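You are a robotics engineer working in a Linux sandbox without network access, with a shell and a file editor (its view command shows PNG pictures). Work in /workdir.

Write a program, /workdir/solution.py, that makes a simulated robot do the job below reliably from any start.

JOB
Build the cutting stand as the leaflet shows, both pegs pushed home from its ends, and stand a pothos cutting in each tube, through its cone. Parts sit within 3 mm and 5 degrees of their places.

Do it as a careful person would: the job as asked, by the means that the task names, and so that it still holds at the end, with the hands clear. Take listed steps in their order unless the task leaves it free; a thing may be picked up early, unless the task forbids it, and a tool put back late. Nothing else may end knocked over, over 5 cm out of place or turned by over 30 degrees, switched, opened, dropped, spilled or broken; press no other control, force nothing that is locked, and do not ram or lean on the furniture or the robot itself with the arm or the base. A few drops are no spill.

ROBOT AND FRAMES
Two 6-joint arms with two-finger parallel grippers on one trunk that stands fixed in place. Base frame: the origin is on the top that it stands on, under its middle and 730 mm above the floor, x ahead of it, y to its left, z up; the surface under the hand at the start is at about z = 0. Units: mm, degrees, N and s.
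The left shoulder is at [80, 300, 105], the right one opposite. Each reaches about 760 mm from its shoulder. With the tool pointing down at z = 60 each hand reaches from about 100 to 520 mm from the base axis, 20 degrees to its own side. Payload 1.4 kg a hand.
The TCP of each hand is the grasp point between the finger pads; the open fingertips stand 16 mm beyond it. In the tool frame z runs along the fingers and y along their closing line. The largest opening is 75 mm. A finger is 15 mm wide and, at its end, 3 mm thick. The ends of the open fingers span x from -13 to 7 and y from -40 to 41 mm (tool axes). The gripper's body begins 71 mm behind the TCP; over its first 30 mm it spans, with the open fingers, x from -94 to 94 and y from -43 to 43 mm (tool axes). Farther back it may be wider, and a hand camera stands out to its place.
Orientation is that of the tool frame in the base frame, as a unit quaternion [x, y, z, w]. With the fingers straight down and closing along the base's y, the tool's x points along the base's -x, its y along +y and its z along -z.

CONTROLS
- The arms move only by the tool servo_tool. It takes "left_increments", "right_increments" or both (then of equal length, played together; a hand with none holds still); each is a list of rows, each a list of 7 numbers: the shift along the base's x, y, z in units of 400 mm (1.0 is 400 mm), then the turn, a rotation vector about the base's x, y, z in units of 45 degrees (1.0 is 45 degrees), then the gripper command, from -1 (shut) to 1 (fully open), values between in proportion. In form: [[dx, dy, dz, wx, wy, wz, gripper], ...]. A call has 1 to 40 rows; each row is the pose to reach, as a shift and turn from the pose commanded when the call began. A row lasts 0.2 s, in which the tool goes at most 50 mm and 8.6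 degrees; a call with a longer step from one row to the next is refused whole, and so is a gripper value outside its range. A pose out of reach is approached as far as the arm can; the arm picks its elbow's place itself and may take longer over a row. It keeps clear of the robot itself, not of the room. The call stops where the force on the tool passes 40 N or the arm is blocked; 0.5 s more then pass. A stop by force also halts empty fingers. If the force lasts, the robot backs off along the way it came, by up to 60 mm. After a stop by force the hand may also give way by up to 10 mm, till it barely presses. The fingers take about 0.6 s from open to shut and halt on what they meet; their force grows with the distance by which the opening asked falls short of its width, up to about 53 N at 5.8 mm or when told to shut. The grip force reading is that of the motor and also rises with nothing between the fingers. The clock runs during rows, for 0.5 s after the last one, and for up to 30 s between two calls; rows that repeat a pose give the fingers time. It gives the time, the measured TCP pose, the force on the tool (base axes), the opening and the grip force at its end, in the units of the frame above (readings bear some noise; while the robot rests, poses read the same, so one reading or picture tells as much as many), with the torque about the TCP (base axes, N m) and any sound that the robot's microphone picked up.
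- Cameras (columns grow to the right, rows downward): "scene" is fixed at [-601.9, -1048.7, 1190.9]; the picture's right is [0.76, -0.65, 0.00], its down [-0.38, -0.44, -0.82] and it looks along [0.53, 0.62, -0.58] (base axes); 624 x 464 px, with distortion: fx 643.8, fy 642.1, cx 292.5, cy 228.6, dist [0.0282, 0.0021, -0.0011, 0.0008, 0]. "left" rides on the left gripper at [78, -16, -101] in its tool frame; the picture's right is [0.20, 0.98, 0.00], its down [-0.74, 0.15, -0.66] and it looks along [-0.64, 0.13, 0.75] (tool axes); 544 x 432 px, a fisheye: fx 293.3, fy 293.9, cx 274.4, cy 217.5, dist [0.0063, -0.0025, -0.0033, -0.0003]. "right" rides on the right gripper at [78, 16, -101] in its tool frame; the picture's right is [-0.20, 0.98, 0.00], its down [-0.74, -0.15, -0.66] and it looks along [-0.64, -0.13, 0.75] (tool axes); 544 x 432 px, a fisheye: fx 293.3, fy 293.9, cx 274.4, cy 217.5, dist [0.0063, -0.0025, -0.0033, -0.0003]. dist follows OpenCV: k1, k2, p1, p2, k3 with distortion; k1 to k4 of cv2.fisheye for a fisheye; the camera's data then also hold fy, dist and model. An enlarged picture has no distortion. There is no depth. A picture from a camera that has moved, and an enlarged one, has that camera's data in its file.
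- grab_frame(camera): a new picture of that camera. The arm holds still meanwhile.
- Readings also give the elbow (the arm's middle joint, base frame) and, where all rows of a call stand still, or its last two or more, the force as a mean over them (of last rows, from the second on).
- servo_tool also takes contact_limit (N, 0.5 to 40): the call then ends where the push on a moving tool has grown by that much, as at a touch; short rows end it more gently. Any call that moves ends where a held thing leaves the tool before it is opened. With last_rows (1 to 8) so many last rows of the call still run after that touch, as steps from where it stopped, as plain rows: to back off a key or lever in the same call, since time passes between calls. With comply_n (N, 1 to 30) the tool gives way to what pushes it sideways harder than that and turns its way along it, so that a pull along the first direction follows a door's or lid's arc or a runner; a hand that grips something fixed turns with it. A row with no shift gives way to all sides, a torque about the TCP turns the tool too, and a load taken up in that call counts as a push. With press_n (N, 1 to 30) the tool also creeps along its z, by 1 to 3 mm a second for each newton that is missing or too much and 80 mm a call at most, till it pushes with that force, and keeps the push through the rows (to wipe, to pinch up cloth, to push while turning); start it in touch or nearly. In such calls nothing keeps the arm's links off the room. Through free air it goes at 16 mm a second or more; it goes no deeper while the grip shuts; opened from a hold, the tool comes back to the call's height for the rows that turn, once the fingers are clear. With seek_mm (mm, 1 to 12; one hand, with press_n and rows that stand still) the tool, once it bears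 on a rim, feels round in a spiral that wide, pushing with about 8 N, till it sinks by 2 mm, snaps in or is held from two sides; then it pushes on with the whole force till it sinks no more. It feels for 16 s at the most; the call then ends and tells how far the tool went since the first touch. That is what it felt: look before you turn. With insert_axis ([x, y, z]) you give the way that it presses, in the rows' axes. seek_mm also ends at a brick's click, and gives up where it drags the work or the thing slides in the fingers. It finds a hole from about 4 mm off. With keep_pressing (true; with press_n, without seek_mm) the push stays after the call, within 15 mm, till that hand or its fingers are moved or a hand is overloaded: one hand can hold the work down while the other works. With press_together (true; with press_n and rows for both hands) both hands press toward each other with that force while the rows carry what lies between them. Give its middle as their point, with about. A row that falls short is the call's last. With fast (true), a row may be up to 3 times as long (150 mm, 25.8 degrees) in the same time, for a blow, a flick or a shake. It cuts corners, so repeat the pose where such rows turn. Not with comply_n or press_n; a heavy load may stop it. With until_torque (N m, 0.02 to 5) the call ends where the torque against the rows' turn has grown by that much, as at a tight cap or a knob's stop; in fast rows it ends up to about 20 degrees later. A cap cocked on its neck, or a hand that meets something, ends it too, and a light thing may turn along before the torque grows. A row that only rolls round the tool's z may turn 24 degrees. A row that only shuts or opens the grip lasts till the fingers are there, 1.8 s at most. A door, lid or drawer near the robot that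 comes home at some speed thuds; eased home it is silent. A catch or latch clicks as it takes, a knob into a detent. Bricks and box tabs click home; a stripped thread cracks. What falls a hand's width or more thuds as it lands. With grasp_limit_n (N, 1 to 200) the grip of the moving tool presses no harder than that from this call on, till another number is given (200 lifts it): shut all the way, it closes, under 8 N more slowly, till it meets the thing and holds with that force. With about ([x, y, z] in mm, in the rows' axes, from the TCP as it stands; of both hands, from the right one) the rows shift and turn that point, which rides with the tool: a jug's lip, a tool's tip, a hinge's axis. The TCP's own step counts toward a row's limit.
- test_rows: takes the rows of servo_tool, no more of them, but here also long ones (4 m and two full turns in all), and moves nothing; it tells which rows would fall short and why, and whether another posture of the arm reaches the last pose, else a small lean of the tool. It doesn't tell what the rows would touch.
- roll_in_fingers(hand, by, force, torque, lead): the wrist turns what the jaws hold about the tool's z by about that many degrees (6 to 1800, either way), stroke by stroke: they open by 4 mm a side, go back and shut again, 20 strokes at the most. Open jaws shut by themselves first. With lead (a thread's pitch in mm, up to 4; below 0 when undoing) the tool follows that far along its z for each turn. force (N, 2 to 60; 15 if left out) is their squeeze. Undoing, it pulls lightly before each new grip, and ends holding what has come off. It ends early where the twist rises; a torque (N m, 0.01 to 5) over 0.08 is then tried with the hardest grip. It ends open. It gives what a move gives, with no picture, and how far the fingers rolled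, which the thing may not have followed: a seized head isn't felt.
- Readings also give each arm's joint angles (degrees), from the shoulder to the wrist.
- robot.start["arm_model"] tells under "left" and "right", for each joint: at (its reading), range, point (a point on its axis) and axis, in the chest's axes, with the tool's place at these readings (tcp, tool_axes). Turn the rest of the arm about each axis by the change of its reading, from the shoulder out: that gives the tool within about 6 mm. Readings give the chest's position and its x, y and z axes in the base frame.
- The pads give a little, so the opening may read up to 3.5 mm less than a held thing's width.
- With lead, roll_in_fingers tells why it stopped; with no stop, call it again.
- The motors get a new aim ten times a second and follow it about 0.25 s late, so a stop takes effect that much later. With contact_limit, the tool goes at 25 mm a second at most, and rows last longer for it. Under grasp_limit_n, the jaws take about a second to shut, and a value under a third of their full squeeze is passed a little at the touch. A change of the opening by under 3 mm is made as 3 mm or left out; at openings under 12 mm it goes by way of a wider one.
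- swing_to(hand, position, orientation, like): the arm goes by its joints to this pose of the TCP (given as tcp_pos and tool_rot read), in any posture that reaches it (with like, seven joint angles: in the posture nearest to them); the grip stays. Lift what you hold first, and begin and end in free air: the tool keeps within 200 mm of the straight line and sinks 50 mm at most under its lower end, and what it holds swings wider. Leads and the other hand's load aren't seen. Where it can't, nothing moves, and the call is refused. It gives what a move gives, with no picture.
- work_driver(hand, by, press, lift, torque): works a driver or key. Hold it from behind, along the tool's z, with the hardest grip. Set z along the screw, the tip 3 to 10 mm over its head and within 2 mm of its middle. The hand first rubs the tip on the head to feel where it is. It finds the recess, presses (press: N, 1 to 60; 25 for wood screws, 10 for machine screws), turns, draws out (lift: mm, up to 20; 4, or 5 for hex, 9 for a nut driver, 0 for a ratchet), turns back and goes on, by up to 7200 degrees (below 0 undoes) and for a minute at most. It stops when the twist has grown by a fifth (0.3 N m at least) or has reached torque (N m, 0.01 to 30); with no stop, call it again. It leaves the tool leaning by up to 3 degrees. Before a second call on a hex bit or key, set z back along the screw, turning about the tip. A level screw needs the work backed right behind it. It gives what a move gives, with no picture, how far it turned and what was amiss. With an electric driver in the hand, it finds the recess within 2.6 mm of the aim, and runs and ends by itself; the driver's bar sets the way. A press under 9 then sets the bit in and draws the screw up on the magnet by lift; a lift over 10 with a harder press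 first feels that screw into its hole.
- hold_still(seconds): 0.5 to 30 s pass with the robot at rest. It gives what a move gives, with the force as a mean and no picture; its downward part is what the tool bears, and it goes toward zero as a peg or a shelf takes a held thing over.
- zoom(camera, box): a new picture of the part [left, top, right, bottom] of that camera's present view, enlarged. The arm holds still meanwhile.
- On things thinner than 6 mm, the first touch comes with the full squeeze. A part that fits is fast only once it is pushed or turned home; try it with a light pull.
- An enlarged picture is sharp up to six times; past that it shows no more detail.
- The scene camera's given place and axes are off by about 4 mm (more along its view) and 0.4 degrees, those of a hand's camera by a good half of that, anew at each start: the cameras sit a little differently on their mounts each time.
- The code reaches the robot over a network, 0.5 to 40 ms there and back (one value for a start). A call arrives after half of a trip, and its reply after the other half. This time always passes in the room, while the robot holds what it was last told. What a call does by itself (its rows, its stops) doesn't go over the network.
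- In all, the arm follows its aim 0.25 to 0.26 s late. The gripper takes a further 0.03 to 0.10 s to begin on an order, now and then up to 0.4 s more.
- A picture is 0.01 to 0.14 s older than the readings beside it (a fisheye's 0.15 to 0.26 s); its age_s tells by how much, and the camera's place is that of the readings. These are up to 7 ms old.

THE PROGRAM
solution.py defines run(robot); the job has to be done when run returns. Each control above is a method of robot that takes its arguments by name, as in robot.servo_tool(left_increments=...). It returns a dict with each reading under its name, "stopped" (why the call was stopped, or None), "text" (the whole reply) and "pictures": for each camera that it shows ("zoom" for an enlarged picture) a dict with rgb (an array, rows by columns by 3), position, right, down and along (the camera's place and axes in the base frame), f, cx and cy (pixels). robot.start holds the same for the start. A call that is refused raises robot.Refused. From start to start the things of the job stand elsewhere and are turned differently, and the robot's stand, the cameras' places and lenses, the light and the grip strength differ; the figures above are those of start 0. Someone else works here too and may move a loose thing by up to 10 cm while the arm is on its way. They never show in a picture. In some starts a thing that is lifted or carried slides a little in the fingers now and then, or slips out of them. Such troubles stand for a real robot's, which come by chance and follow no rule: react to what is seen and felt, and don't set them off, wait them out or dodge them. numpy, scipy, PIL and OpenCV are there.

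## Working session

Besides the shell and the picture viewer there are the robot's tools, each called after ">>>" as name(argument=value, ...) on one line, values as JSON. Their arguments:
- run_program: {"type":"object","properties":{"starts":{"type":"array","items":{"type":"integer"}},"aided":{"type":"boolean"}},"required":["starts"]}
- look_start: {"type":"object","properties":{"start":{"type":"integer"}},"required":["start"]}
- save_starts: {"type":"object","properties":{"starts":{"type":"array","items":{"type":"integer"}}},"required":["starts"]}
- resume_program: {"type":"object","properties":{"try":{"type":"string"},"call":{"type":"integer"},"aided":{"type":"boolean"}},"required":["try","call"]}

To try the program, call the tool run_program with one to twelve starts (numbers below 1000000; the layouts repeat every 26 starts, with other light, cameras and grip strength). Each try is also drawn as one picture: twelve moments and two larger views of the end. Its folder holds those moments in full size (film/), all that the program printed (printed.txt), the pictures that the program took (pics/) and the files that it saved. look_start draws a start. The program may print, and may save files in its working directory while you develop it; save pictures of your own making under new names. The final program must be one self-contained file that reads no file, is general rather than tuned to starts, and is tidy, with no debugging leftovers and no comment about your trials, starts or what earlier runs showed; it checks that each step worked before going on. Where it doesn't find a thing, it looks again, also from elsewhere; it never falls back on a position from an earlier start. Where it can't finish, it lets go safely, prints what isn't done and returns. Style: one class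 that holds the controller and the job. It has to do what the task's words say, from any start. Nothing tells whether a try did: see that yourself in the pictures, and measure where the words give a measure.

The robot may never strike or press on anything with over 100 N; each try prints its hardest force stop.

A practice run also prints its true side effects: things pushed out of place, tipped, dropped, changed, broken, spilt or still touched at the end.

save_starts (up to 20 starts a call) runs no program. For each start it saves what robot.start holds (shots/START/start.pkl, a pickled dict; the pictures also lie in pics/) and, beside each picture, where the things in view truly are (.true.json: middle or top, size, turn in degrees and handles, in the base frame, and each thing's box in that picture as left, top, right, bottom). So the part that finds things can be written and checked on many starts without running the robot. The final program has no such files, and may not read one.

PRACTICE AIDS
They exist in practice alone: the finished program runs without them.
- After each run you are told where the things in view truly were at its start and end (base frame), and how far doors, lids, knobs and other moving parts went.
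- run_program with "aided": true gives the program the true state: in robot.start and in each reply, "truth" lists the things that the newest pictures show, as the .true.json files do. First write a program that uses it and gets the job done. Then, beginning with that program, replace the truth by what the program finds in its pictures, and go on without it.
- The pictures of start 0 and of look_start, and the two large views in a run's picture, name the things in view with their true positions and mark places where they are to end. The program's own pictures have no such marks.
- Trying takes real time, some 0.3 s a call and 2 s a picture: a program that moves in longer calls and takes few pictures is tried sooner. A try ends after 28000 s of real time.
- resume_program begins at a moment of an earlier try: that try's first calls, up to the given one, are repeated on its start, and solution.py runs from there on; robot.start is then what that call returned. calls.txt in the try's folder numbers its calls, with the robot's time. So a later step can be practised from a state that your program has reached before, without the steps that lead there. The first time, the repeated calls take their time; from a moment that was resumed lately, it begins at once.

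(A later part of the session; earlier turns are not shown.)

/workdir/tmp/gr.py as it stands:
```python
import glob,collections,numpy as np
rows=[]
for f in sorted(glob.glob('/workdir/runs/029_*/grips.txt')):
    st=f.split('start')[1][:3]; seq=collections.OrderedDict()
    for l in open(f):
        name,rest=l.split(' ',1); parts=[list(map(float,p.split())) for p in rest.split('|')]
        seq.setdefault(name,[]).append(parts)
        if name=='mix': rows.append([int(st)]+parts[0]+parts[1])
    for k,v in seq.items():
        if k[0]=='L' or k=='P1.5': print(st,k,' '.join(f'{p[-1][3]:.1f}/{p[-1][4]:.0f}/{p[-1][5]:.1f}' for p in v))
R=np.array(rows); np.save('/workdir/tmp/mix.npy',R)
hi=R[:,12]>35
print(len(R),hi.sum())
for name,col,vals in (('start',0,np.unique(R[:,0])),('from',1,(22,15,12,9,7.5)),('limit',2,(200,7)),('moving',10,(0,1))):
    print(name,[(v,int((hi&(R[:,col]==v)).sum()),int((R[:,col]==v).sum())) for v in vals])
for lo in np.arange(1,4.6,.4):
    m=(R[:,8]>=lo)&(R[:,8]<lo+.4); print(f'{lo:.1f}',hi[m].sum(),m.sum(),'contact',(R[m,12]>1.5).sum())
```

```bash
cd /workdir; sed -n 901,1240p core.py
```

```text
class Builder:
    def __init__(self, robot):
        self.robot = robot
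        self.reply = robot.start
        self.rng = np.random.default_rng(0)
        self.lenses = robot.start['pictures']
        self.arms = {}
        for hand, side in SIDE.items():
            arm = self.arms[hand] = Record(
                nominal=shift(60, 300 * side), errors=ERROR_MEAN.copy(), spring=np.zeros(6), bearing=np.zeros(6), play=0.0,
                opening=FULL_OPENING, asked=FULL_OPENING, held=None, grip=None, move=None, read=None)
            arm.foot = arm.nominal
            arm.read = self.read_joints(hand)
            arm.mount = inverse(frames(arm.nominal, arm.read)[-1]) @ camera_pose(self.lenses[hand])
        self.scene_pose = camera_pose(self.lenses['scene'])
        self.things, self.serial, self.board = [], 0, None
        self.room, self.searching = POLE + moved(WALL, shift(x=705)), False
        self.tabletop = grid((60,), (-330, 330))

    # ------------------------------------------------------------ where the arms are

    def read_joints(self, hand):
        """The motors' angles, sharpened by the finer reading of the TCP."""
        q, side, foot = self.reply[hand + '_joint angles'], -SIDE[hand], self.arms[hand].nominal
        a = np.array([side * q[0], q[1], q[3], q[4], side * (q[5] - 90), side * q[6]])
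        places = frames(foot, a + 0.01 * np.eye(7, 6, -1))[-1][:, :3, 3]
        J = (places[1:] - places[0]).T / 0.01
        return a + np.linalg.solve(J.T @ J + 2 * np.eye(6), J.T @ (self.reply[hand + '_tcp_pos'] - places[0]))

    def joints(self, hand):
        """The true angles of the links."""
        arm = self.arms[hand]
        return arm.read + joint_errors(arm.errors, arm.read, self.payload(hand)) + np.eye(6)[0] * arm.play * arm.errors[PLAY]

    def payload(self, hand):
        held = self.arms[hand].held
        return WEIGHTS.get(held.kind, 0.0) if held else 0.0

    def tool(self, hand, a=None):
        return frames(self.arms[hand].foot, self.joints(hand) if a is None else a)[-1]

    def camera(self, hand, a=None):
        arm = self.arms[hand]
        return self.tool(hand, a) @ arm.mount @ twist(arm.errors[MOUNT])

    def solve(self, hand, T):
        return joints_for(self.arms[hand].foot, T)

    def slack(self, hand, a):
        """Degrees left to the nearest joint limit or to the stretched arm; negative beyond reach."""
        a = a - self.arms[hand].errors[ZEROS]
        return np.nan_to_num(np.minimum(np.minimum(a - LOW, HIGH - a).min(-1), (a[..., 2] - 22) / 2), nan=-99)

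    def arm_solids(self, hand, camera=True, a=None, opening=None):
        links = frames(self.arms[hand].foot, self.joints(hand) if a is None else a)
        bodies = LINKS + [hand_solids(hand, opening or self.arms[hand].opening, camera)]
        return [s for body, T in zip(bodies, links) for s in moved(body, T)]

    # ------------------------------------------------------------ where the things are

    def add(self, kind, T, host=None):
        self.serial += 1
        self.things.append(Record(serial=self.serial, kind=kind, T=T, host=host, seat=None, views=None, lost=False, moves=0, mishaps=0))
        return self.things[-1]

    def put(self, thing, T):
        """Notes a new pose for a thing and for all that sits in it."""
        for other in self.things:
            if other.host is thing:
                other.T = T @ inverse(thing.T) @ other.T
        thing.T = T

    def solids(self, things):
        return [s for t in things for s in moved(SHAPES[t.kind].solids, t.T)]

    def known(self, *without):
        return [t for t in self.things if not t.lost and t not in without]

    def blockers(self, *without):
        return [s for t in self.known(*without) for s in moved(SHAPES[t.kind].opaque, t.T, -0.6)]

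    def other_arm(self, hand, parked_if_free):
        other = OTHER[hand]
        return self.arm_solids(other, a=parked(other) if parked_if_free and not self.arms[other].held else None)

    def obstacles(self, hand, without=(), other_parked=False):
        things = [t for t in self.things if t is not self.arms[hand].held and t not in without]
        unseen = LOW_THINGS * self.searching + TALL_THINGS * bool(self.missing('leaflet') or self.missing('carton'))
        return self.room + unseen + self.solids(things) + moved(self.other_arm(hand, other_parked), np.eye(4), 8)

    # ------------------------------------------------------------ keeping clear

    def clearance(self, *arguments, **options):
        return self.gaps(*arguments, **options).min(1)

    def gaps(self, hand, a, obstacles, opening=None, load=None, floor=0.0, far=40.0):
        """For each posture, the gaps between the arm with its load and each obstacle; the last one is to the table and itself."""
        if len(a) > 300:
            return np.concatenate([self.gaps(hand, half, obstacles, opening, load, floor, far) for half in np.array_split(a, 2)])
        out = np.full((len(a), len(obstacles) + 1), float(far))
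        if not len(a):
            return out
        arm = self.arms[hand]
        links = frames(arm.foot, a)
        tip = hand_balls(hand, arm.opening if opening is None else opening)
        tip = tip if load is None else np.vstack([tip, load])
        bodies = LINK_BALLS[1:] + [tip]
        points = np.concatenate([apply(T, b[:, :3]) for T, b in zip(links[1:], bodies)], 1)
        radii = np.concatenate([b[:, 3] for b in bodies])
        gaps = np.minimum(points[..., 2] - radii - floor, far)
        for T, link in zip(links[:3], LINKS):
            local = apply(inverse(T) @ links[-1], tip[:, :3]).reshape(-1, 3)
            gap = np.min([distance(s, local) for s in link], 0).reshape(len(a), -1) - tip[:, 3] - 6
            gap[:, (tip[:, 2] < -90) & (tip[:, 0] < 0) & (link is LINKS[2])] = far
            gaps[:, -len(tip):] = np.minimum(gaps[:, -len(tip):], gap)
        out[:, -1] = gaps.min(1)
        points, radii = points.reshape(-1, 3), np.tile(radii, len(a))
        x, y, z = np.ascontiguousarray(points.T)
        reach = radii + far
        for s, column in zip(obstacles, out.T):
            (cx, cy, cz), (ex, ey, ez) = s.T[:3, 3], abs(s.T[:3, :3]) @ s.half
            i = np.flatnonzero(abs(y - cy) < ey + reach)
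            i = i[(abs(z[i] - cz) < ez + reach[i]) & (abs(x[i] - cx) < ex + reach[i])]
            if len(i):
                np.minimum.at(column, i // gaps.shape[1], distance(s, points[i]) - radii[i])
        return out

    def load(self, hand):
        arm = self.arms[hand]
        return balls(moved(SHAPES[arm.held.kind].solids, arm.grip), 9) if arm.held else None

    def travel_of(self, hand, a):
        """The length of each step of a chain of postures, at the part of the hand that goes farthest."""
        marks = apply(self.tool(hand, a), [(0, 0, 16), (90, 0, -105), (-95, 0, -170)])
        return norm(np.diff(marks, axis=0)).max(1)

    def between(self, hand, a, b, step=14):
        length = self.travel_of(hand, np.linspace(a, b, 6)).sum()
        return np.linspace(a, b, int(length / step) + 2)

    def rising(self, hand, a, height):
        """Postures that take the TCP straight up, the hand leaning outward only as far as the joints ask."""
        T, out, lean = self.tool(hand, a), [a], 0.0
        sideways = turn('z', a[0])
        for z in np.arange(10, height + 9.9, 10):
            leans = lean + np.arange(0, 9)
            poses = shift(*T[:3, 3]) @ shift(z=z) @ sideways @ turn('y', -leans) @ inverse(sideways) @ shift(*-T[:3, 3]) @ T
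            options = self.solve(hand, poses)
            fine = np.flatnonzero(self.slack(hand, options) >= min(5, self.slack(hand, a) - 0.5))
            if not len(fine):
                break
            lean = leans[fine[0]]
            out.append(options[fine[0]])
        return np.array(out)

    def escaping(self, hand, a, obstacles, load):
        """Postures that take the hand, step by step, to where it has the most room, and then up."""
        out, steps = [a], shift(*10 * unit(grid((-1, 0, 1), (-1, 0, 1), (1, 0.1))).T)
        for _ in range(10):
            options = self.solve(hand, steps @ self.tool(hand, out[-1]))
            options = options[self.slack(hand, options) >= min(2, self.slack(hand, a))]
            gaps = self.clearance(hand, options, obstacles, load=load)
            if not len(options) or gaps.max() > 35:
                break
            out.append(options[gaps.argmax()])
        return np.array(out[:-1] + list(self.rising(hand, out[-1], 80)))

    def find_way(self, hand, goal):
        """A chain of postures to the goal, clear of everything known, and its gaps; None if there is no way."""
        start, obstacles, load = self.joints(hand), self.obstacles(hand), self.load(hand)
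        ends = self.gaps(hand, np.array([start, goal]), obstacles, load=load)
        if ends[1].min() < -3:
            return None
        ends = np.minimum(ends, np.maximum(ends.min(1, keepdims=True), 4)) - 2
        ups = [self.rising(hand, a, 160) for a in (start, goal)]

        def drawn_in(a, share):
            return a + share * (np.array([a[0], -15, 68, 68, 0, a[5]]) - a)

        def routes():
            yield [start, goal]
            for i, j in ((0, 5), (5, 0), (5, 5), (10, 10), (16, 16)):
                yield [*ups[0][:i + 1:2], *ups[1][:j + 1:2][::-1]]
            for s, t in ((0.3, 0.3), (0.6, 0.6), (1, 0.4), (0.4, 1), (1, 1)):
                yield [start, drawn_in(start, s), drawn_in(goal, t), goal]
            outs = [self.escaping(hand, a, obstacles, load) for a in (start, goal)]
            yield from ([*first, *last[::-1]] for first in (ups[0][:9], outs[0]) for last in (ups[1][:9], outs[1]))
            for _ in range(50):
                first, last = (up[:self.rng.integers(1, 18):2] if self.rng.random() < 0.5 else out for up, out in zip(ups, outs))
                vias = [drawn_in(a, self.rng.uniform(0.1, 1)) + self.rng.normal(size=6) * (12, 10, 10, 15, 20, 30) for a in (first[-1], last[-1])]
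                yield [*first, *np.clip(vias, LOW + (8, 8, 35, 8, 8, 8), HIGH - 8), *last[::-1]]

        for margin, slope in ((30, 0.25), (14, 0.06)):
            for route in routes():
                a = np.vstack([start] + [self.between(hand, p, q)[1:] for p, q in zip(route, route[1:])])
                gone = np.r_[0, np.cumsum(self.travel_of(hand, a))][:, None]
                need = np.minimum(margin, np.minimum(ends[0] + slope * gone, ends[1] + slope * (gone[-1] - gone)))
                if (self.gaps(hand, a[1::4], obstacles, load=load) >= need[1::4]).all():
                    gaps = self.gaps(hand, a, obstacles, load=load)
                    if (gaps >= need).all():
                        return a[1:], gaps[1:].min(1)
        return None

    # ------------------------------------------------------------ moving

    def bearing(self, hand, a):
        """How far the aims have to lead the motors to bear the held thing."""
        out = np.zeros(np.shape(a))
        out[..., 1:5] = GIVE[1:5] * (gravity_torques(a) - gravity_torques(a, self.payload(hand)))
        return out

    def command(self, hand, aims, **options):
        """Sends aims, given as motor angles, one a row; arm.spring is how far the last aim leads the motors besides the bearing."""
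        arm = self.arms[hand]
        chain = np.vstack([arm.read + arm.spring + arm.bearing, np.clip(aims + self.bearing(hand, aims), LOW - 1, HIGH + 1)])
        poses = frames(arm.nominal, chain)[-1]
        steps = untwist(inverse(poses[:-1]) @ poses[1:])
        counts = np.maximum(norm(steps[:, :3]) / 47, norm(steps[:, 3:]) / 8.2).astype(int) + 1
        chain = np.vstack([np.linspace(a, b, n + 1)[1:] for a, b, n in zip(chain, chain[1:], counts)])
        stopped = None
        while len(chain) and not stopped:
            start, poses = frames(arm.nominal, arm.read + arm.spring + arm.bearing)[-1], frames(arm.nominal, chain[:40])[-1]
            turns = untwist(poses @ inverse(start))[:, 3:]
            count = 1 + np.cumprod(norm(np.diff(turns, axis=0)) < 8.5).sum()
            rows = np.c_[(poses - start)[:, :3, 3] / 400, turns / 45, np.full(len(poses), 2 * arm.asked / FULL_OPENING - 1)]
            self.take_reply(self.robot.servo_tool(**{hand + '_increments': rows[:count].tolist()}, **options))
            stopped = self.reply['stopped']
            arm.bearing = self.bearing(hand, arm.read) * (not stopped)
            arm.spring, chain = (chain[count - 1] - arm.read - arm.bearing) * (not stopped), chain[count:]
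            slipped = 'left the tool' in (stopped or '')
            if arm.held and (slipped or arm.opening < 1.5):
                self.lose(hand)
            if stopped and not slipped:
                raise RuntimeError(f'the {hand} arm was stopped: {stopped}')

    def lose(self, hand):
        """Notes that a thing has left the hand, and where it is likely to have landed."""
        arm = self.arms[hand]
        thing, arm.held = arm.held, None
        below = [T for T in (arm.move.take.stations[0], arm.move.leave.stations[0] @ arm.move.turn) if norm((T - thing.T)[:2, 3]) < 20]
        thing.T, thing.lost = below[0] if below else shift(z=-corners(self.solids([thing]))[:, 2].min()) @ thing.T, True
        thing.host = self.host_of(thing)
        self.set_fingers(hand, arm.move.part.opening)
        raise RuntimeError(f'the {thing.kind} slipped out of the {hand} hand')

    def take_reply(self, reply):
        self.reply = reply
        for hand, arm in self.arms.items():
            before, arm.read = arm.read, self.read_joints(hand)
            arm.spring = arm.spring + before - arm.read
            arm.play = np.clip(arm.play - (arm.read[0] - before[0]) / arm.errors[PLAY], -1, 1)
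            arm.opening = reply[hand + '_grip_width']
            if arm.held:
                arm.held.T = self.tool(hand) @ arm.grip

    def motor_angles(self, hand, a):
        return a - joint_errors(self.arms[hand].errors, a, self.payload(hand))

    def follow(self, hand, postures, speed):
        """Goes through a chain of postures, easing in and out, with the aims ahead by the friction."""
        arm = self.arms[hand]
        postures = np.vstack([self.joints(hand), postures])
        turns = norm(untwist(inverse(self.tool(hand, postures[:-1])) @ self.tool(hand, postures[1:]))[:, 3:])
        clock = np.r_[0, np.cumsum(np.maximum(self.travel_of(hand, postures) / speed, turns / 26) + 1e-6)]
        count = int(clock[-1] / 0.2) + 3
        pace = np.minimum(np.minimum(np.arange(1, count + 1), np.arange(count, 0, -1)), 3)
        times = np.r_[0, np.cumsum(pace)] / pace.sum() * clock[-1]
        a = self.motor_angles(hand, np.array([np.interp(times, clock, column) for column in postures.T]).T)
        lead, aims = np.clip(arm.spring, -FRICTION, FRICTION), []
        for last, now in zip(a, a[1:]):
            lead = np.clip(lead + 3 * (now - last), -0.8 * FRICTION, 0.8 * FRICTION)
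            aims.append(now + lead)
        self.command(hand, np.array(aims))

    def go(self, hand, goal):
        """Goes to a posture, slowly where the way is narrow."""
        way = self.find_way(hand, goal)
        if way:
            self.follow(hand, way[0], np.clip(5 * way[1], 45, 190))
        return bool(way)

    def go_to(self, hand, T):
        if not (self.park(OTHER[hand]) and self.go(hand, self.reach(hand, T))):
            raise RuntimeError(f'the {hand} arm finds no free way')

    def reach(self, hand, poses):
        a = self.solve(hand, poses)
        if np.isnan(a).any():
            raise RuntimeError(f'the {hand} arm cannot reach that far')
        return a

    def glide(self, hand, T, speed=35):
        """Takes the tool to a pose on the straight way."""
        here = self.tool(hand)
        step = untwist(inverse(here) @ T)
        shares = np.linspace(0, 1, int(max(norm(step[:3]) / 4, norm(step[3:]) / 2)) + 2)[1:, None]
        self.follow(hand, self.reach(hand, here @ twist(shares * step)), speed)

    def wiggle(self, hand, postures, strengths=GENTLE):
        """Goes through postures, one a row, with a shake that overcomes the friction of the joints and of a tight fit."""
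        shake = (strengths * (-1) ** np.arange(len(strengths)))[:, None] * SHAKE
        self.command(hand, self.motor_angles(hand, postures) + shake)
        self.arms[hand].play = 0.0

    def pressing(self, hand, poses, point, force):
        """The postures to aim at, so that the tool stays at these poses while a point of it presses with a force."""
        a = self.reach(hand, poses)
        levers = np.stack([apply(self.tool(hand, a + d), point) - apply(poses, point) for d in 0.01 * np.eye(6)], -2) / np.radians(10)
        return a + GIVE * (levers * np.asarray(force)[..., None, :]).sum(-1)

    def settle(self, hand, T, tolerance=1.2, points=((0, 0, 0),), tries=3):
        """Shakes the joints free of their friction, in free air, until these points of the tool are where the pose puts them."""
        arm = self.arms[hand]
        for _ in range(tries):
            self.wiggle(hand, self.reach(hand, T), FADING)
            arm.spring *= np.interp(abs(arm.spring), (0.2, 0.8), (0.65, 0.15))
            if norm(apply(self.tool(hand), points) - apply(T, points)).max() < tolerance:
                return True
        return False

    def set_fingers(self, hand, opening, **options):
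        arm = self.arms[hand]
        arm.asked = opening
        self.command(hand, np.tile(arm.read + arm.spring, (4, 1)), **options)

    def park(self, hand):
        """Takes a free hand out of the way."""
        return bool(self.arms[hand].held) or abs(self.joints(hand) - parked(hand)).max() < 4 or self.go(hand, parked(hand))

    def begin_search(self):
        """Lifts both hands, as far as the way up is free, and from now on keeps them above anything that may stand on the table."""
        for hand in SIDE if not self.searching else ():
            a = self.rising(hand, self.joints(hand), 200 - self.tool(hand)[2, 3])
            gaps = self.gaps(hand, a, self.obstacles(hand, [t for t in self.things if t.lost]))
            a = a[1:np.cumprod((gaps >= np.minimum(gaps[0] - 2, 5)).all(1)).sum()]
            if len(a):
                self.follow(hand, a, 80)
        self.searching = True

    # ------------------------------------------------------------ looking
```

```bash
cd /workdir; cat dev.py | sed -n 1,60p; python3 tmp/gr.py | tail -16; grep -h "REPLY" runs/028_*/log.txt runs/029_*/log.txt | cut -c1-160 | sed 's/[0-9.]\+/N/g' | sort | uniq -c | sort -rn | head
```

```text
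import sys, pickle, time, glob, re, traceback
np.set_printoptions(precision=1, suppress=True, linewidth=200)
LOG = open('log.txt', 'w', buffering=1); T0 = time.time()
START = int(re.search(r'start(\d+)', os.getcwd()).group(1)) if 'start' in os.getcwd() else -1
def log(*a): print(f'[{R.n} {time.time()-T0:.0f}s]', *a, file=LOG)
class Spy:
    def __init__(s, r): s.r, s.n, s.start, s.Refused, s.t = r, 0, r.start, r.Refused, r.start['time_s']
    def __getattr__(s, k):
        def f(**kw):
            try: rep = getattr(s.r, k)(**kw)
            except s.Refused as x: log('REFUSED', k, x, kw); raise
            s.n += 1; s.t = rep.get('time_s', s.t)
            if rep.get('stopped') or 'press_n' in kw or 'sound' in rep: log('REPLY', k, 'tcp', rep.get('left_tcp_pos'), rep.get('right_tcp_pos'), {a: v for a, v in kw.items() if 'incr' not in a}, rep.get('stopped'), [l for l in rep['text'].split('\n') if not re.match(r'(left|right|chest|time_s)', l)])
            return rep
        return f
def checkpoint(b, tag):
    b.take_reply(b.robot.hold_still(seconds=0.5))
    pickle.dump((R.n, {k: v for k, v in b.__dict__.items() if k not in ('robot', 'scan')}), open(f'/workdir/state/{START}_{R.t:.1f}.pkl', 'wb'))
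    log('CHECKPOINT', tag, 'call', R.n, f'{START}_{R.t:.1f}')
def fmt(T): return f'({T[0,3]:.1f},{T[1,3]:.1f},{T[2,3]:.1f} yaw {yaw_of(T):.1f} tilt {np.degrees(np.arccos(min(1,T[2,2]))):.1f})'
PIC = [0]
def save(view, items, tag):
    im = np.ascontiguousarray((view.image // 64).astype(np.uint8))
    for form, T, bl in items:
        if form is SHAPES['cutting']: cv2.polylines(im, [pixels(view, apply(inverse(view.C) @ T, CUTTING_OUTLINE)).astype(np.int32)], False, (255, 0, 0), 1); continue
        for p in visible_edges(view, form, T, bl, 7)[1]: cv2.circle(im, (int(p[0]*16+.5), int(p[1]*16+.5)), 12, (255, 0, 0), -1, cv2.LINE_AA, 4)
    u = view.C[2, :2]; im = np.ascontiguousarray(np.rot90(im, int(np.round(np.arctan2(u[0], -u[1]) / np.pi * 2)) % 4))
    PIC[0] += 1; cv2.putText(im, f'{PIC[0]} c{R.n} {tag}', (4, 20), 0, .7, (255, 255, 0), 2)
    cv2.imwrite(f'v{PIC[0]:03d}_{tag.split()[0]}.jpg', im[..., ::-1])
def keep(tag, views, *args):
    V = [Record(**{**v.__dict__, 'image': cv2.imencode('.jpg', (v.image // 64).astype(np.uint8), [1, 97])[1]}) for v in views]
    pickle.dump((tag, R.n, V, args), open(f'k{PIC[0]:03d}.pkl', 'wb'))
_bf = best_fit
def best_fit(views, form, T, poses, scores, spread, blockers=()):
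    r = _bf(views, form, T, poses, scores, spread, blockers)
    caller = sys._getframe(1).f_code.co_name
    if caller in ('locate', 'locate_along'):
        name = next((k for k, v in SHAPES.items() if v is form), 'stand')
        if 0 < len(views) < 5:
            for v in views: save(v, [(form, r.T, blockers)], f'{name} {r.share:.2f}')
            keep(caller, views, form if name == 'stand' else name, T, spread, blockers, r.T)
        log(caller, name, len(views), f'pic {PIC[0]} share {r.share:.2f} n {r.count}', 'moved', untwist(inverse(T) @ r.T), fmt(r.T))
    return r
_held = locate_held
def locate_held(view, form, tool, grip, doubt, spread, blockers):
    r = _held(view, form, tool, grip, doubt, spread, blockers); save(view, [(form, tool @ r.T, blockers)], f'held {r.share:.2f}')
    keep('held', [view], next(k for k, v in SHAPES.items() if v is form), tool, grip, doubt, blockers, r.T)
    log('held', f'pic {PIC[0]} share {r.share:.2f} n {r.count}', 'slid', untwist(r.T @ inverse(grip)))
    return r
def wrap(name, show):
    f = getattr(Builder, name)
    def g(self, *a, **k):
        r = f(self, *a, **k); m = show(self, r, *a, **k)
        if m is not None: log(name, m)
        return r
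    setattr(Builder, name, g)
wrap('settle', lambda b, r, h, T, tolerance=.7, points=((0, 0, 0),), **k: f'{r} {(apply(b.tool(h), points) - apply(T, points)).ravel()} rot {untwist(b.tool(h) @ inverse(T))[3:]}')
LAST = [None]
def once(m):
138 P1.5 3.2/17/2.1 3.5/17/1.6 3.5/16/1.5 3.5/15/1.5 3.5/15/1.6 3.5/15/1.5 3.5/16/1.5 3.5/15/1.6 3.5/15/1.5 3.5/15/1.5 3.5/15/1.6 3.5/15/1.5
138 L9 3.5/20/2.4 3.5/10/2.5 4.0/9/2.1 3.2/22/2.6 3.0/11/3.1 3.0/10/2.3 3.0/10/2.3 3.0/10/2.4 3.0/11/2.3 3.0/11/2.3 3.0/11/2.3 3.0/11/2.6
810 108
start [(np.float64(104.0), 21, 90), (np.float64(108.0), 11, 90), (np.float64(111.0), 21, 90), (np.float64(112.0), 10, 90), (np.float64(113.0), 5, 90), (np.float64(130.0), 18, 90), (np.float64(131.0), 4, 90), (np.float64(134.0), 11, 90), (np.float64(138.0), 7, 90)]
from [(22, 21, 162), (15, 18, 160), (12, 29, 166), (9, 16, 172), (7.5, 24, 150)]
limit [(200, 93, 558), (7, 15, 252)]
moving [(0, 71, 541), (1, 37, 269)]
1.0 49 77 contact 71
1.4 18 79 contact 50
1.8 11 82 contact 38
2.2 12 114 contact 50
2.6 13 89 contact 34
3.0 3 88 contact 24
3.4 0 82 contact 13
3.8 2 103 contact 16
4.2 0 82 contact 5
     48 [N Ns] REPLY servo_tool tcp [N, N, N] [N, -N, N] {'grasp_limit_n': N} stopped in row N (left hand): the held thing left the tool; t
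     11 [N Ns] REPLY servo_tool tcp [N, N, N] [N, -N, N] {'grasp_limit_n': N} stopped in row N (left hand): the held thing left the tool; the
      3 [N Ns] REPLY servo_tool tcp [N, N, N] [N, N, N] {'grasp_limit_n': N} stopped in row N (right hand): the held thing left the tool; t
      2 [N Ns] REPLY servo_tool tcp [N, N, N] [N, -N, N] {'grasp_limit_n': N} stopped in row N (left hand): the held thing left the tool; 
      1 [N Ns] REPLY servo_tool tcp [N, N, N] [N, N, N] {} stopped in row N (right hand): the held thing left the tool; the commanded pose 
      1 [N Ns] REPLY servo_tool tcp [N, N, N] [N, -N, N] {} stopped in row N (left hand): the force on the tool passed its limit at N N (
```

```bash
cd /workdir; for s in 104 108 112 111 113 130 134 138 131; do echo "== $s"; grep -h "^P4\|^P8" runs/029_start$s/grips.txt | awk -F'|' '{split($1,n," "); split($NF,a," "); if(n[1]!=p){printf "\n%s: ", n[1]; p=n[1]}; printf "%s/%s/%s%s ", a[4],a[5],a[6],(a[7]==1?"!":"")}'; echo; done; ls runs/029_start104
```

```text
== 104

P4: 4.6/4.6/1.6 4.2/4.3/1.7 3.8/3.4/1.1! 4.6/3.6/1.5 4.2/3.9/1.7 4.2/3.8/1.8 3.8/3.2/1.0! 3.8/3.2/1.0! 4.2/3.8/1.7 4.2/3.6/1.0! 4.2/4.7/1.8 3.8/3.1/1.0! 
P8-3.5: 3.8/5.9/1.6 4.2/0.1/1.7 2.7/1.4/1.6 3.4/1.6/1.8 3.8/1.3/1.7 3.8/2.4/1.3 3.4/4.8/1.4! 4.2/0.1/1.6 2.7/0.0/1.7 4.2/0.1/1.3 3.0/0.2/1.8 3.4/0.1/1.8 
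== 108

P4: 4.5/5.8/1.5 4.4/7.9/1.3 2.7/56.8/1.7! 4.2/5.2/1.2! 4.3/0.7/6.1 4.5/0.1/1.7 4.4/0.9/1.6 4.4/0.4/1.7 4.4/0.7/1.5 4.3/0.6/2.0 4.9/0.0/1.8 4.2/1.9/1.6 
== 112

P8-3.5: 4.3/8.9/1.5 4.3/7.9/1.5 4.6/6.2/1.7 4.6/5.5/1.8 2.7/51.3/1.4! 3.5/5.3/1.8 4.1/4.2/1.6 4.6/0.1/1.1! 3.5/5.5/1.9 4.1/3.3/1.8 4.1/3.4/1.8 3.5/5.0/2.0 
== 111

== 113

P4: 4.5/3.8/2.3 4.5/7.1/1.5 2.6/43.1/1.7 4.5/0.3/1.7 4.8/0.2/1.5 3.8/1.3/1.5 3.8/2.0/1.5 4.2/1.1/1.5 4.2/0.3/6.1 4.5/0.0/1.5 4.8/0.1/1.5 4.2/1.9/1.5 
== 130

P8-3.5: 4.3/5.3/1.5 4.1/6.8/1.6 4.3/5.3/1.7 4.1/6.6/1.5 4.1/7.8/1.5 3.8/4.0/1.0! 4.3/5.0/1.5 4.1/5.7/1.5 2.4/48.9/1.1! 4.1/2.7/1.5 4.1/0.6/2.0 3.8/0.9/1.6 
== 134

P4: 5.0/4.2/1.5 4.6/5.7/1.5 4.3/7.5/1.5 3.6/3.4/1.0! 4.3/7.1/1.5 4.3/4.0/1.7 2.6/52.9/1.0! 4.3/3.7/1.5 4.3/0.8/2.3 4.6/0.1/2.1 4.0/5.5/1.3! 4.0/3.3/2.4 
P8-3.5: 4.0/5.8/1.5 4.3/0.3/1.2! 4.3/4.1/1.7 3.6/0.1/1.5 4.3/0.1/1.8 3.0/0.1/1.5 3.0/0.0/1.5 4.0/0.1/1.7 3.0/0.1/1.5 4.0/0.2/1.7 4.6/0.1/1.5 4.0/0.1/1.8 
== 138

== 131

P8-3.5: 2.6/50.0/1.1! 3.6/3.9/2.4 2.6/51.5/1.3! 4.0/0.2/2.3 3.6/5.0/1.1! 3.6/0.6/1.8 4.0/6.2/1.3 3.6/2.4/1.7 4.0/5.8/1.3 4.0/4.7/1.7 4.0/4.5/1.7 4.0/3.6/1.7 
calls.txt
film
film.png
grips.txt
k003.pkl
k006.pkl
k009.pkl
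k012.pkl
k019.pkl
k020.pkl
k024.pkl
k025.pkl
k029.pkl
k030.pkl
k034.pkl
k035.pkl
log.txt
map.png
pics
printed.txt
solution.py
survey.pkl
v001_board.jpg
v002_board.jpg
v003_board.jpg
v004_board.jpg
v005_board.jpg
v006_board.jpg
v007_board.jpg
v008_board.jpg
v009_board.jpg
v010_board.jpg
v011_board.jpg
v012_board.jpg
v013_tube.jpg
v014_tube.jpg
v015_tube.jpg
v016_cutting.jpg
v017_cutting.jpg
v018_cutting.jpg
v019_cutting.jpg
v020_cutting.jpg
v021_cutting.jpg
v022_cutting.jpg
v023_cutting.jpg
v024_cutting.jpg
v025_cutting.jpg
v026_cutting.jpg
v027_cutting.jpg
v028_cutting.jpg
v029_cutting.jpg
v030_cutting.jpg
v031_cutting.jpg
v032_cutting.jpg
v033_cutting.jpg
v034_cutting.jpg
v035_cutting.jpg
```

```bash
cd /workdir; sed -n 60,132p dev.py | cut -c1-260; cat dev_b.py; grep CHECKPOINT runs/028_start115/log.txt | head -3; grep -E "===" runs/028_start115/log.txt | cut -c1-200 | tail -22
```

```text
def once(m):
    if m != LAST[0]: LAST[0] = m; return m
wrap('left_to_go', lambda b, r, m: once(f'{r:.1f} {untwist(inverse(b.board.T @ m.seat) @ m.thing.T @ inverse(m.turn))} F {b.reply[m.hand + "_contact_force"]} w {b.arms[m.hand].opening}'))
for name in ('set_down', 'mount'): wrap(name, lambda b, r, m: f'=== {m.thing.kind}{m.thing.serial} ' + st(b, m.thing))
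def st(b, t): return f"{'SEATED' if t.seat is not None else 'LOST' if t.lost else 'loose'} host {t.host and t.host.kind} {fmt(t.T)}"
for name in ('find_lost', 'squeeze_home'): wrap(name, lambda b, r, t, *a: f'=== {t.kind}{t.serial} ' + st(b, t))
wrap('offset', lambda b, r, t, s: f'{t.kind}{t.serial} gap {r[0]:.1f} aside {r[1]:.1f}' if sys._getframe(2).f_code.co_name == 'host_of' and r[1] < 40 else None)
class Abort(BaseException): pass
TROUBLES = []; MAXTROUBLE = 6; MAXTIME = 4500
_adv = Builder.advance
def advance(self, kind):
    if self.board: checkpoint(self, kind)
    if time.time() - T0 > MAXTIME: print('abort: time'); raise Abort
    try: return _adv(self, kind)
    except (RuntimeError, R.Refused) as x:
        log('=== TROUBLE', x, [f.name for f in traceback.extract_tb(x.__traceback__)][2:]); TROUBLES.append(str(x))
        if len(TROUBLES) >= MAXTROUBLE or TROUBLES.count(str(x)) >= 3: print('abort:', TROUBLES); raise Abort
        raise
    except Exception: log(traceback.format_exc()); print('crash', traceback.format_exc().splitlines()[-1]); raise Abort
Builder.advance = advance
_take = Builder.take
def take(self, m): log(f'=== take {m.thing.kind}{m.thing.serial} ' + desc(self, m)); return _take(self, m)
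Builder.take = take
_fc = fit_cutting
def fit_cutting(views, maps, T, pivot, spread, rng, lying=False):
    r = _fc(views, maps, T, pivot, spread, rng, lying)
    if len(views) < 8:
        for v in views[-1:] if len(views) > 4 else views: save(v, [(SHAPES['cutting'], r[0], [])], f'cutting {r[1]:.2f}')
        keep('cutting', views, T, pivot, spread, r)
        log('fit_cutting', len(views), f'pic {PIC[0]} score {r[1]:.2f}', untwist(inverse(pivot) @ r[0] @ inverse(T) @ pivot), fmt(r[0]))
    return r
wrap('set_fingers', lambda b, r, h, o, **k: f'{h} {o} -> {b.arms[h].opening} force {b.reply[h + "_finger_force"]}')
wrap('go', lambda b, r, h, a: None if r else f'FAILED {h} {a}')
def desc(b, m):
    G = m.grip; T = m.thing.T @ G; f = [i for i, p in enumerate(GRIPS[m.thing.kind]) if p is m.part]
    return f"{fmt(m.thing.T)} {m.hand}{f} cost {m.cost:.1f} {'seat %.0f' % m.seat[0,3] if m.seat is not None else 'RELAY ' + fmt(m.leave.stations[0])} tcp {G[:3,3].round()} lean {np.degrees(np.arccos(-G[2,2])):.0f} a {b.solve(m.hand,T).round()}"
def chart(b, views):
    c = overhead(views, 8, TABLE, [])
    im = np.clip(np.exp(c[..., :1] + c[..., 1:2] * np.array([.5, 0, -.5]) + c[..., 2:3] * np.array([-.3, .7, -.3])) * 1.6, 0, 255).astype(np.uint8)
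    for t in b.things:
        for s in moved(SHAPES[t.kind].solids, t.T):
            cv2.polylines(im, [cv2.convexHull(((corners([s])[:, :2] - TABLE[0]) / CELL)[:, ::-1].astype(np.int32))], True, (255, 0, 0), 1)
    cv2.imwrite('map.png', im[::-1, ::-1, ::-1])
def begin(robot):
    global R
    R = Spy(robot)
    if robot.start['time_s'] < 1: return Builder(R)
    else:
        b = Builder.__new__(Builder); b.robot = R
        f = min(glob.glob(f'/workdir/state/{START}_*.pkl'), key=lambda f: abs(float(f[:-4].split('_')[-1]) - R.t))
        R.n, d = pickle.load(open(f, 'rb')); b.__dict__.update(d); log('resumed', f, R.t)
    return b
_stock = Builder.take_stock
def take_stock(b):
    V = []; sc = b.scan
    def scan(*a): v = sc(*a); V.extend(v); log('scan', len(v), [k for k in INVENTORY if b.missing(k)]); return v
    b.scan = scan
    try: _stock(b)
    finally: del b.scan
    chart(b, V); keep('survey', V); os.rename(f'k{PIC[0]:03d}.pkl', 'survey.pkl')
    for t in b.things: log(t.serial, t.kind, fmt(t.T))
    log('=== missing', [k for k in INVENTORY if b.missing(k)], 'cpu', time.process_time())
Builder.take_stock = take_stock
_search = Builder.search
def search(b, thing, views, region):
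    PIC[0] += 1; keep('search', views, thing.serial, region); log('search', f'k{PIC[0]:03d}', len(views), region); return _search(b, thing, views, region)
Builder.search = search
_gs = green_share
def green_share(views, maps, T):
    r = _gs(views, maps, T); log('green_share', f'{r:.2f} marks', int(green_marks(views, maps, T[None])[1][0] @ CUTTING_MARKS[:, 3].clip(0))); return r
_wa = warmth
def warmth(views, form, T, blockers):
    r = _wa(views, form, T, blockers); log('warmth', f'{r:.2f}'); return r
def run(robot):
    b = begin(robot)
    try:
        b.work()
        log('=== END', [k for k in STEPS if b.free_seats(k)], 'sim', R.t, 'cpu', time.process_time())
    except Abort: pass
[182 456s] CHECKPOINT upright call 182 115_348.3
[213 521s] CHECKPOINT upright call 213 115_427.6
[243 592s] CHECKPOINT rail call 243 115_501.9
[571 1367s] === take cone12 (373.5,-535.2,0.5 yaw -0.0 tilt 0.0) right[0] cost 2.3 seat 108 tcp [ 0.  0. 26.] lean 30 a [-38.  14. 115.  22.  -4.  -7.]
[602 1436s] mount === cone12 SEATED host board (369.7,-147.6,110.9 yaw -91.8 tilt 0.1)
[603 1437s] === take cone11 (660.7,-474.9,0.1 yaw 0.0 tilt 0.0) right[1] cost 6.4 seat 36 tcp [-9.  5. 34.] lean 50 a [-13.  49.  68.  15.  13.  11.]
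[634 1514s] mount === cone11 SEATED host board (372.3,-76.3,110.9 yaw -91.8 tilt 0.0)
[635 1515s] === take cone13 (300.2,-413.1,0.1 yaw 0.0 tilt 0.0) right[0] cost 2.5 seat -36 tcp [ 0.  0. 26.] lean 30 a [-24. -14. 142.  22.   3.   5.]
[662 1578s] mount === cone13 SEATED host board (376.2,-3.1,111.2 yaw -92.1 tilt 0.1)
[663 1581s] === take cone10 (70.2,-124.9,-0.0 yaw 0.0 tilt 0.0) left[0] cost 2.5 seat -108 tcp [ 0.  0. 26.] lean 30 a [-86.  21. 105.  26.  10.  16.]
[698 1665s] mount === cone10 SEATED host board (377.8,67.7,111.0 yaw -92.0 tilt 0.0)
[712 1690s] === take cutting21 (678.6,178.7,2.7 yaw 163.3 tilt 85.1) left[0] cost 6.1 seat 108 tcp [ -7.   9. 142.] lean 90 a [  2.  38.  95.   5. -13. -96.]
[753 1836s] mount === cutting21 LOST host board (370.6,-147.4,23.0 yaw 36.0 tilt 0.0)
[768 1867s] find_lost === cutting21 SEATED host board (374.5,-147.9,17.0 yaw 32.2 tilt 3.0)
[783 1893s] === take cutting20 (678.3,352.6,2.7 yaw -173.0 tilt 85.3) left[0] cost 9.1 seat 36 tcp [ -5.  13. 142.] lean 90 a [ 17.  35. 114. -27. -14. -93.]
[886 2429s] mount === cutting20 LOST host board (372.4,-75.2,23.0 yaw 38.7 tilt 0.0)
[900 2452s] find_lost === cutting20 SEATED host board (370.2,-77.5,18.6 yaw -13.2 tilt 3.8)
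[902 2458s] === TROUBLE the left arm was stopped: stopped in row 15 (left hand): the force on the tool passed its limit at 43 N (the readings are from after the stop); the commanded pose is now the me
[915 2473s] find_lost === cutting22 loose host None (641.2,587.9,2.7 yaw -123.0 tilt 84.8)
[916 2474s] === take cutting22 (641.2,587.9,2.7 yaw -123.0 tilt 84.8) left[0] cost 5.0 seat -108 tcp [ -9.   4. 147.] lean 60 a [29. 40. 77. 35. -1. 31.]
[954 2584s] mount === cutting22 LOST host board (378.0,68.5,23.5 yaw -70.1 tilt 0.1)
[969 2610s] find_lost === cutting22 SEATED host board (377.6,67.0,17.3 yaw -70.9 tilt 2.7)
[1064 2732s] === TROUBLE no hand can look at that place ['take_stock', 'take_stock', 'admit', 'close_views']
[1235 2981s] === missing ['cutting'] cpu 187.897511231
[1328 3084s] === TROUBLE no hand can look at that place ['take_stock', 'take_stock', 'admit', 'close_views']
```

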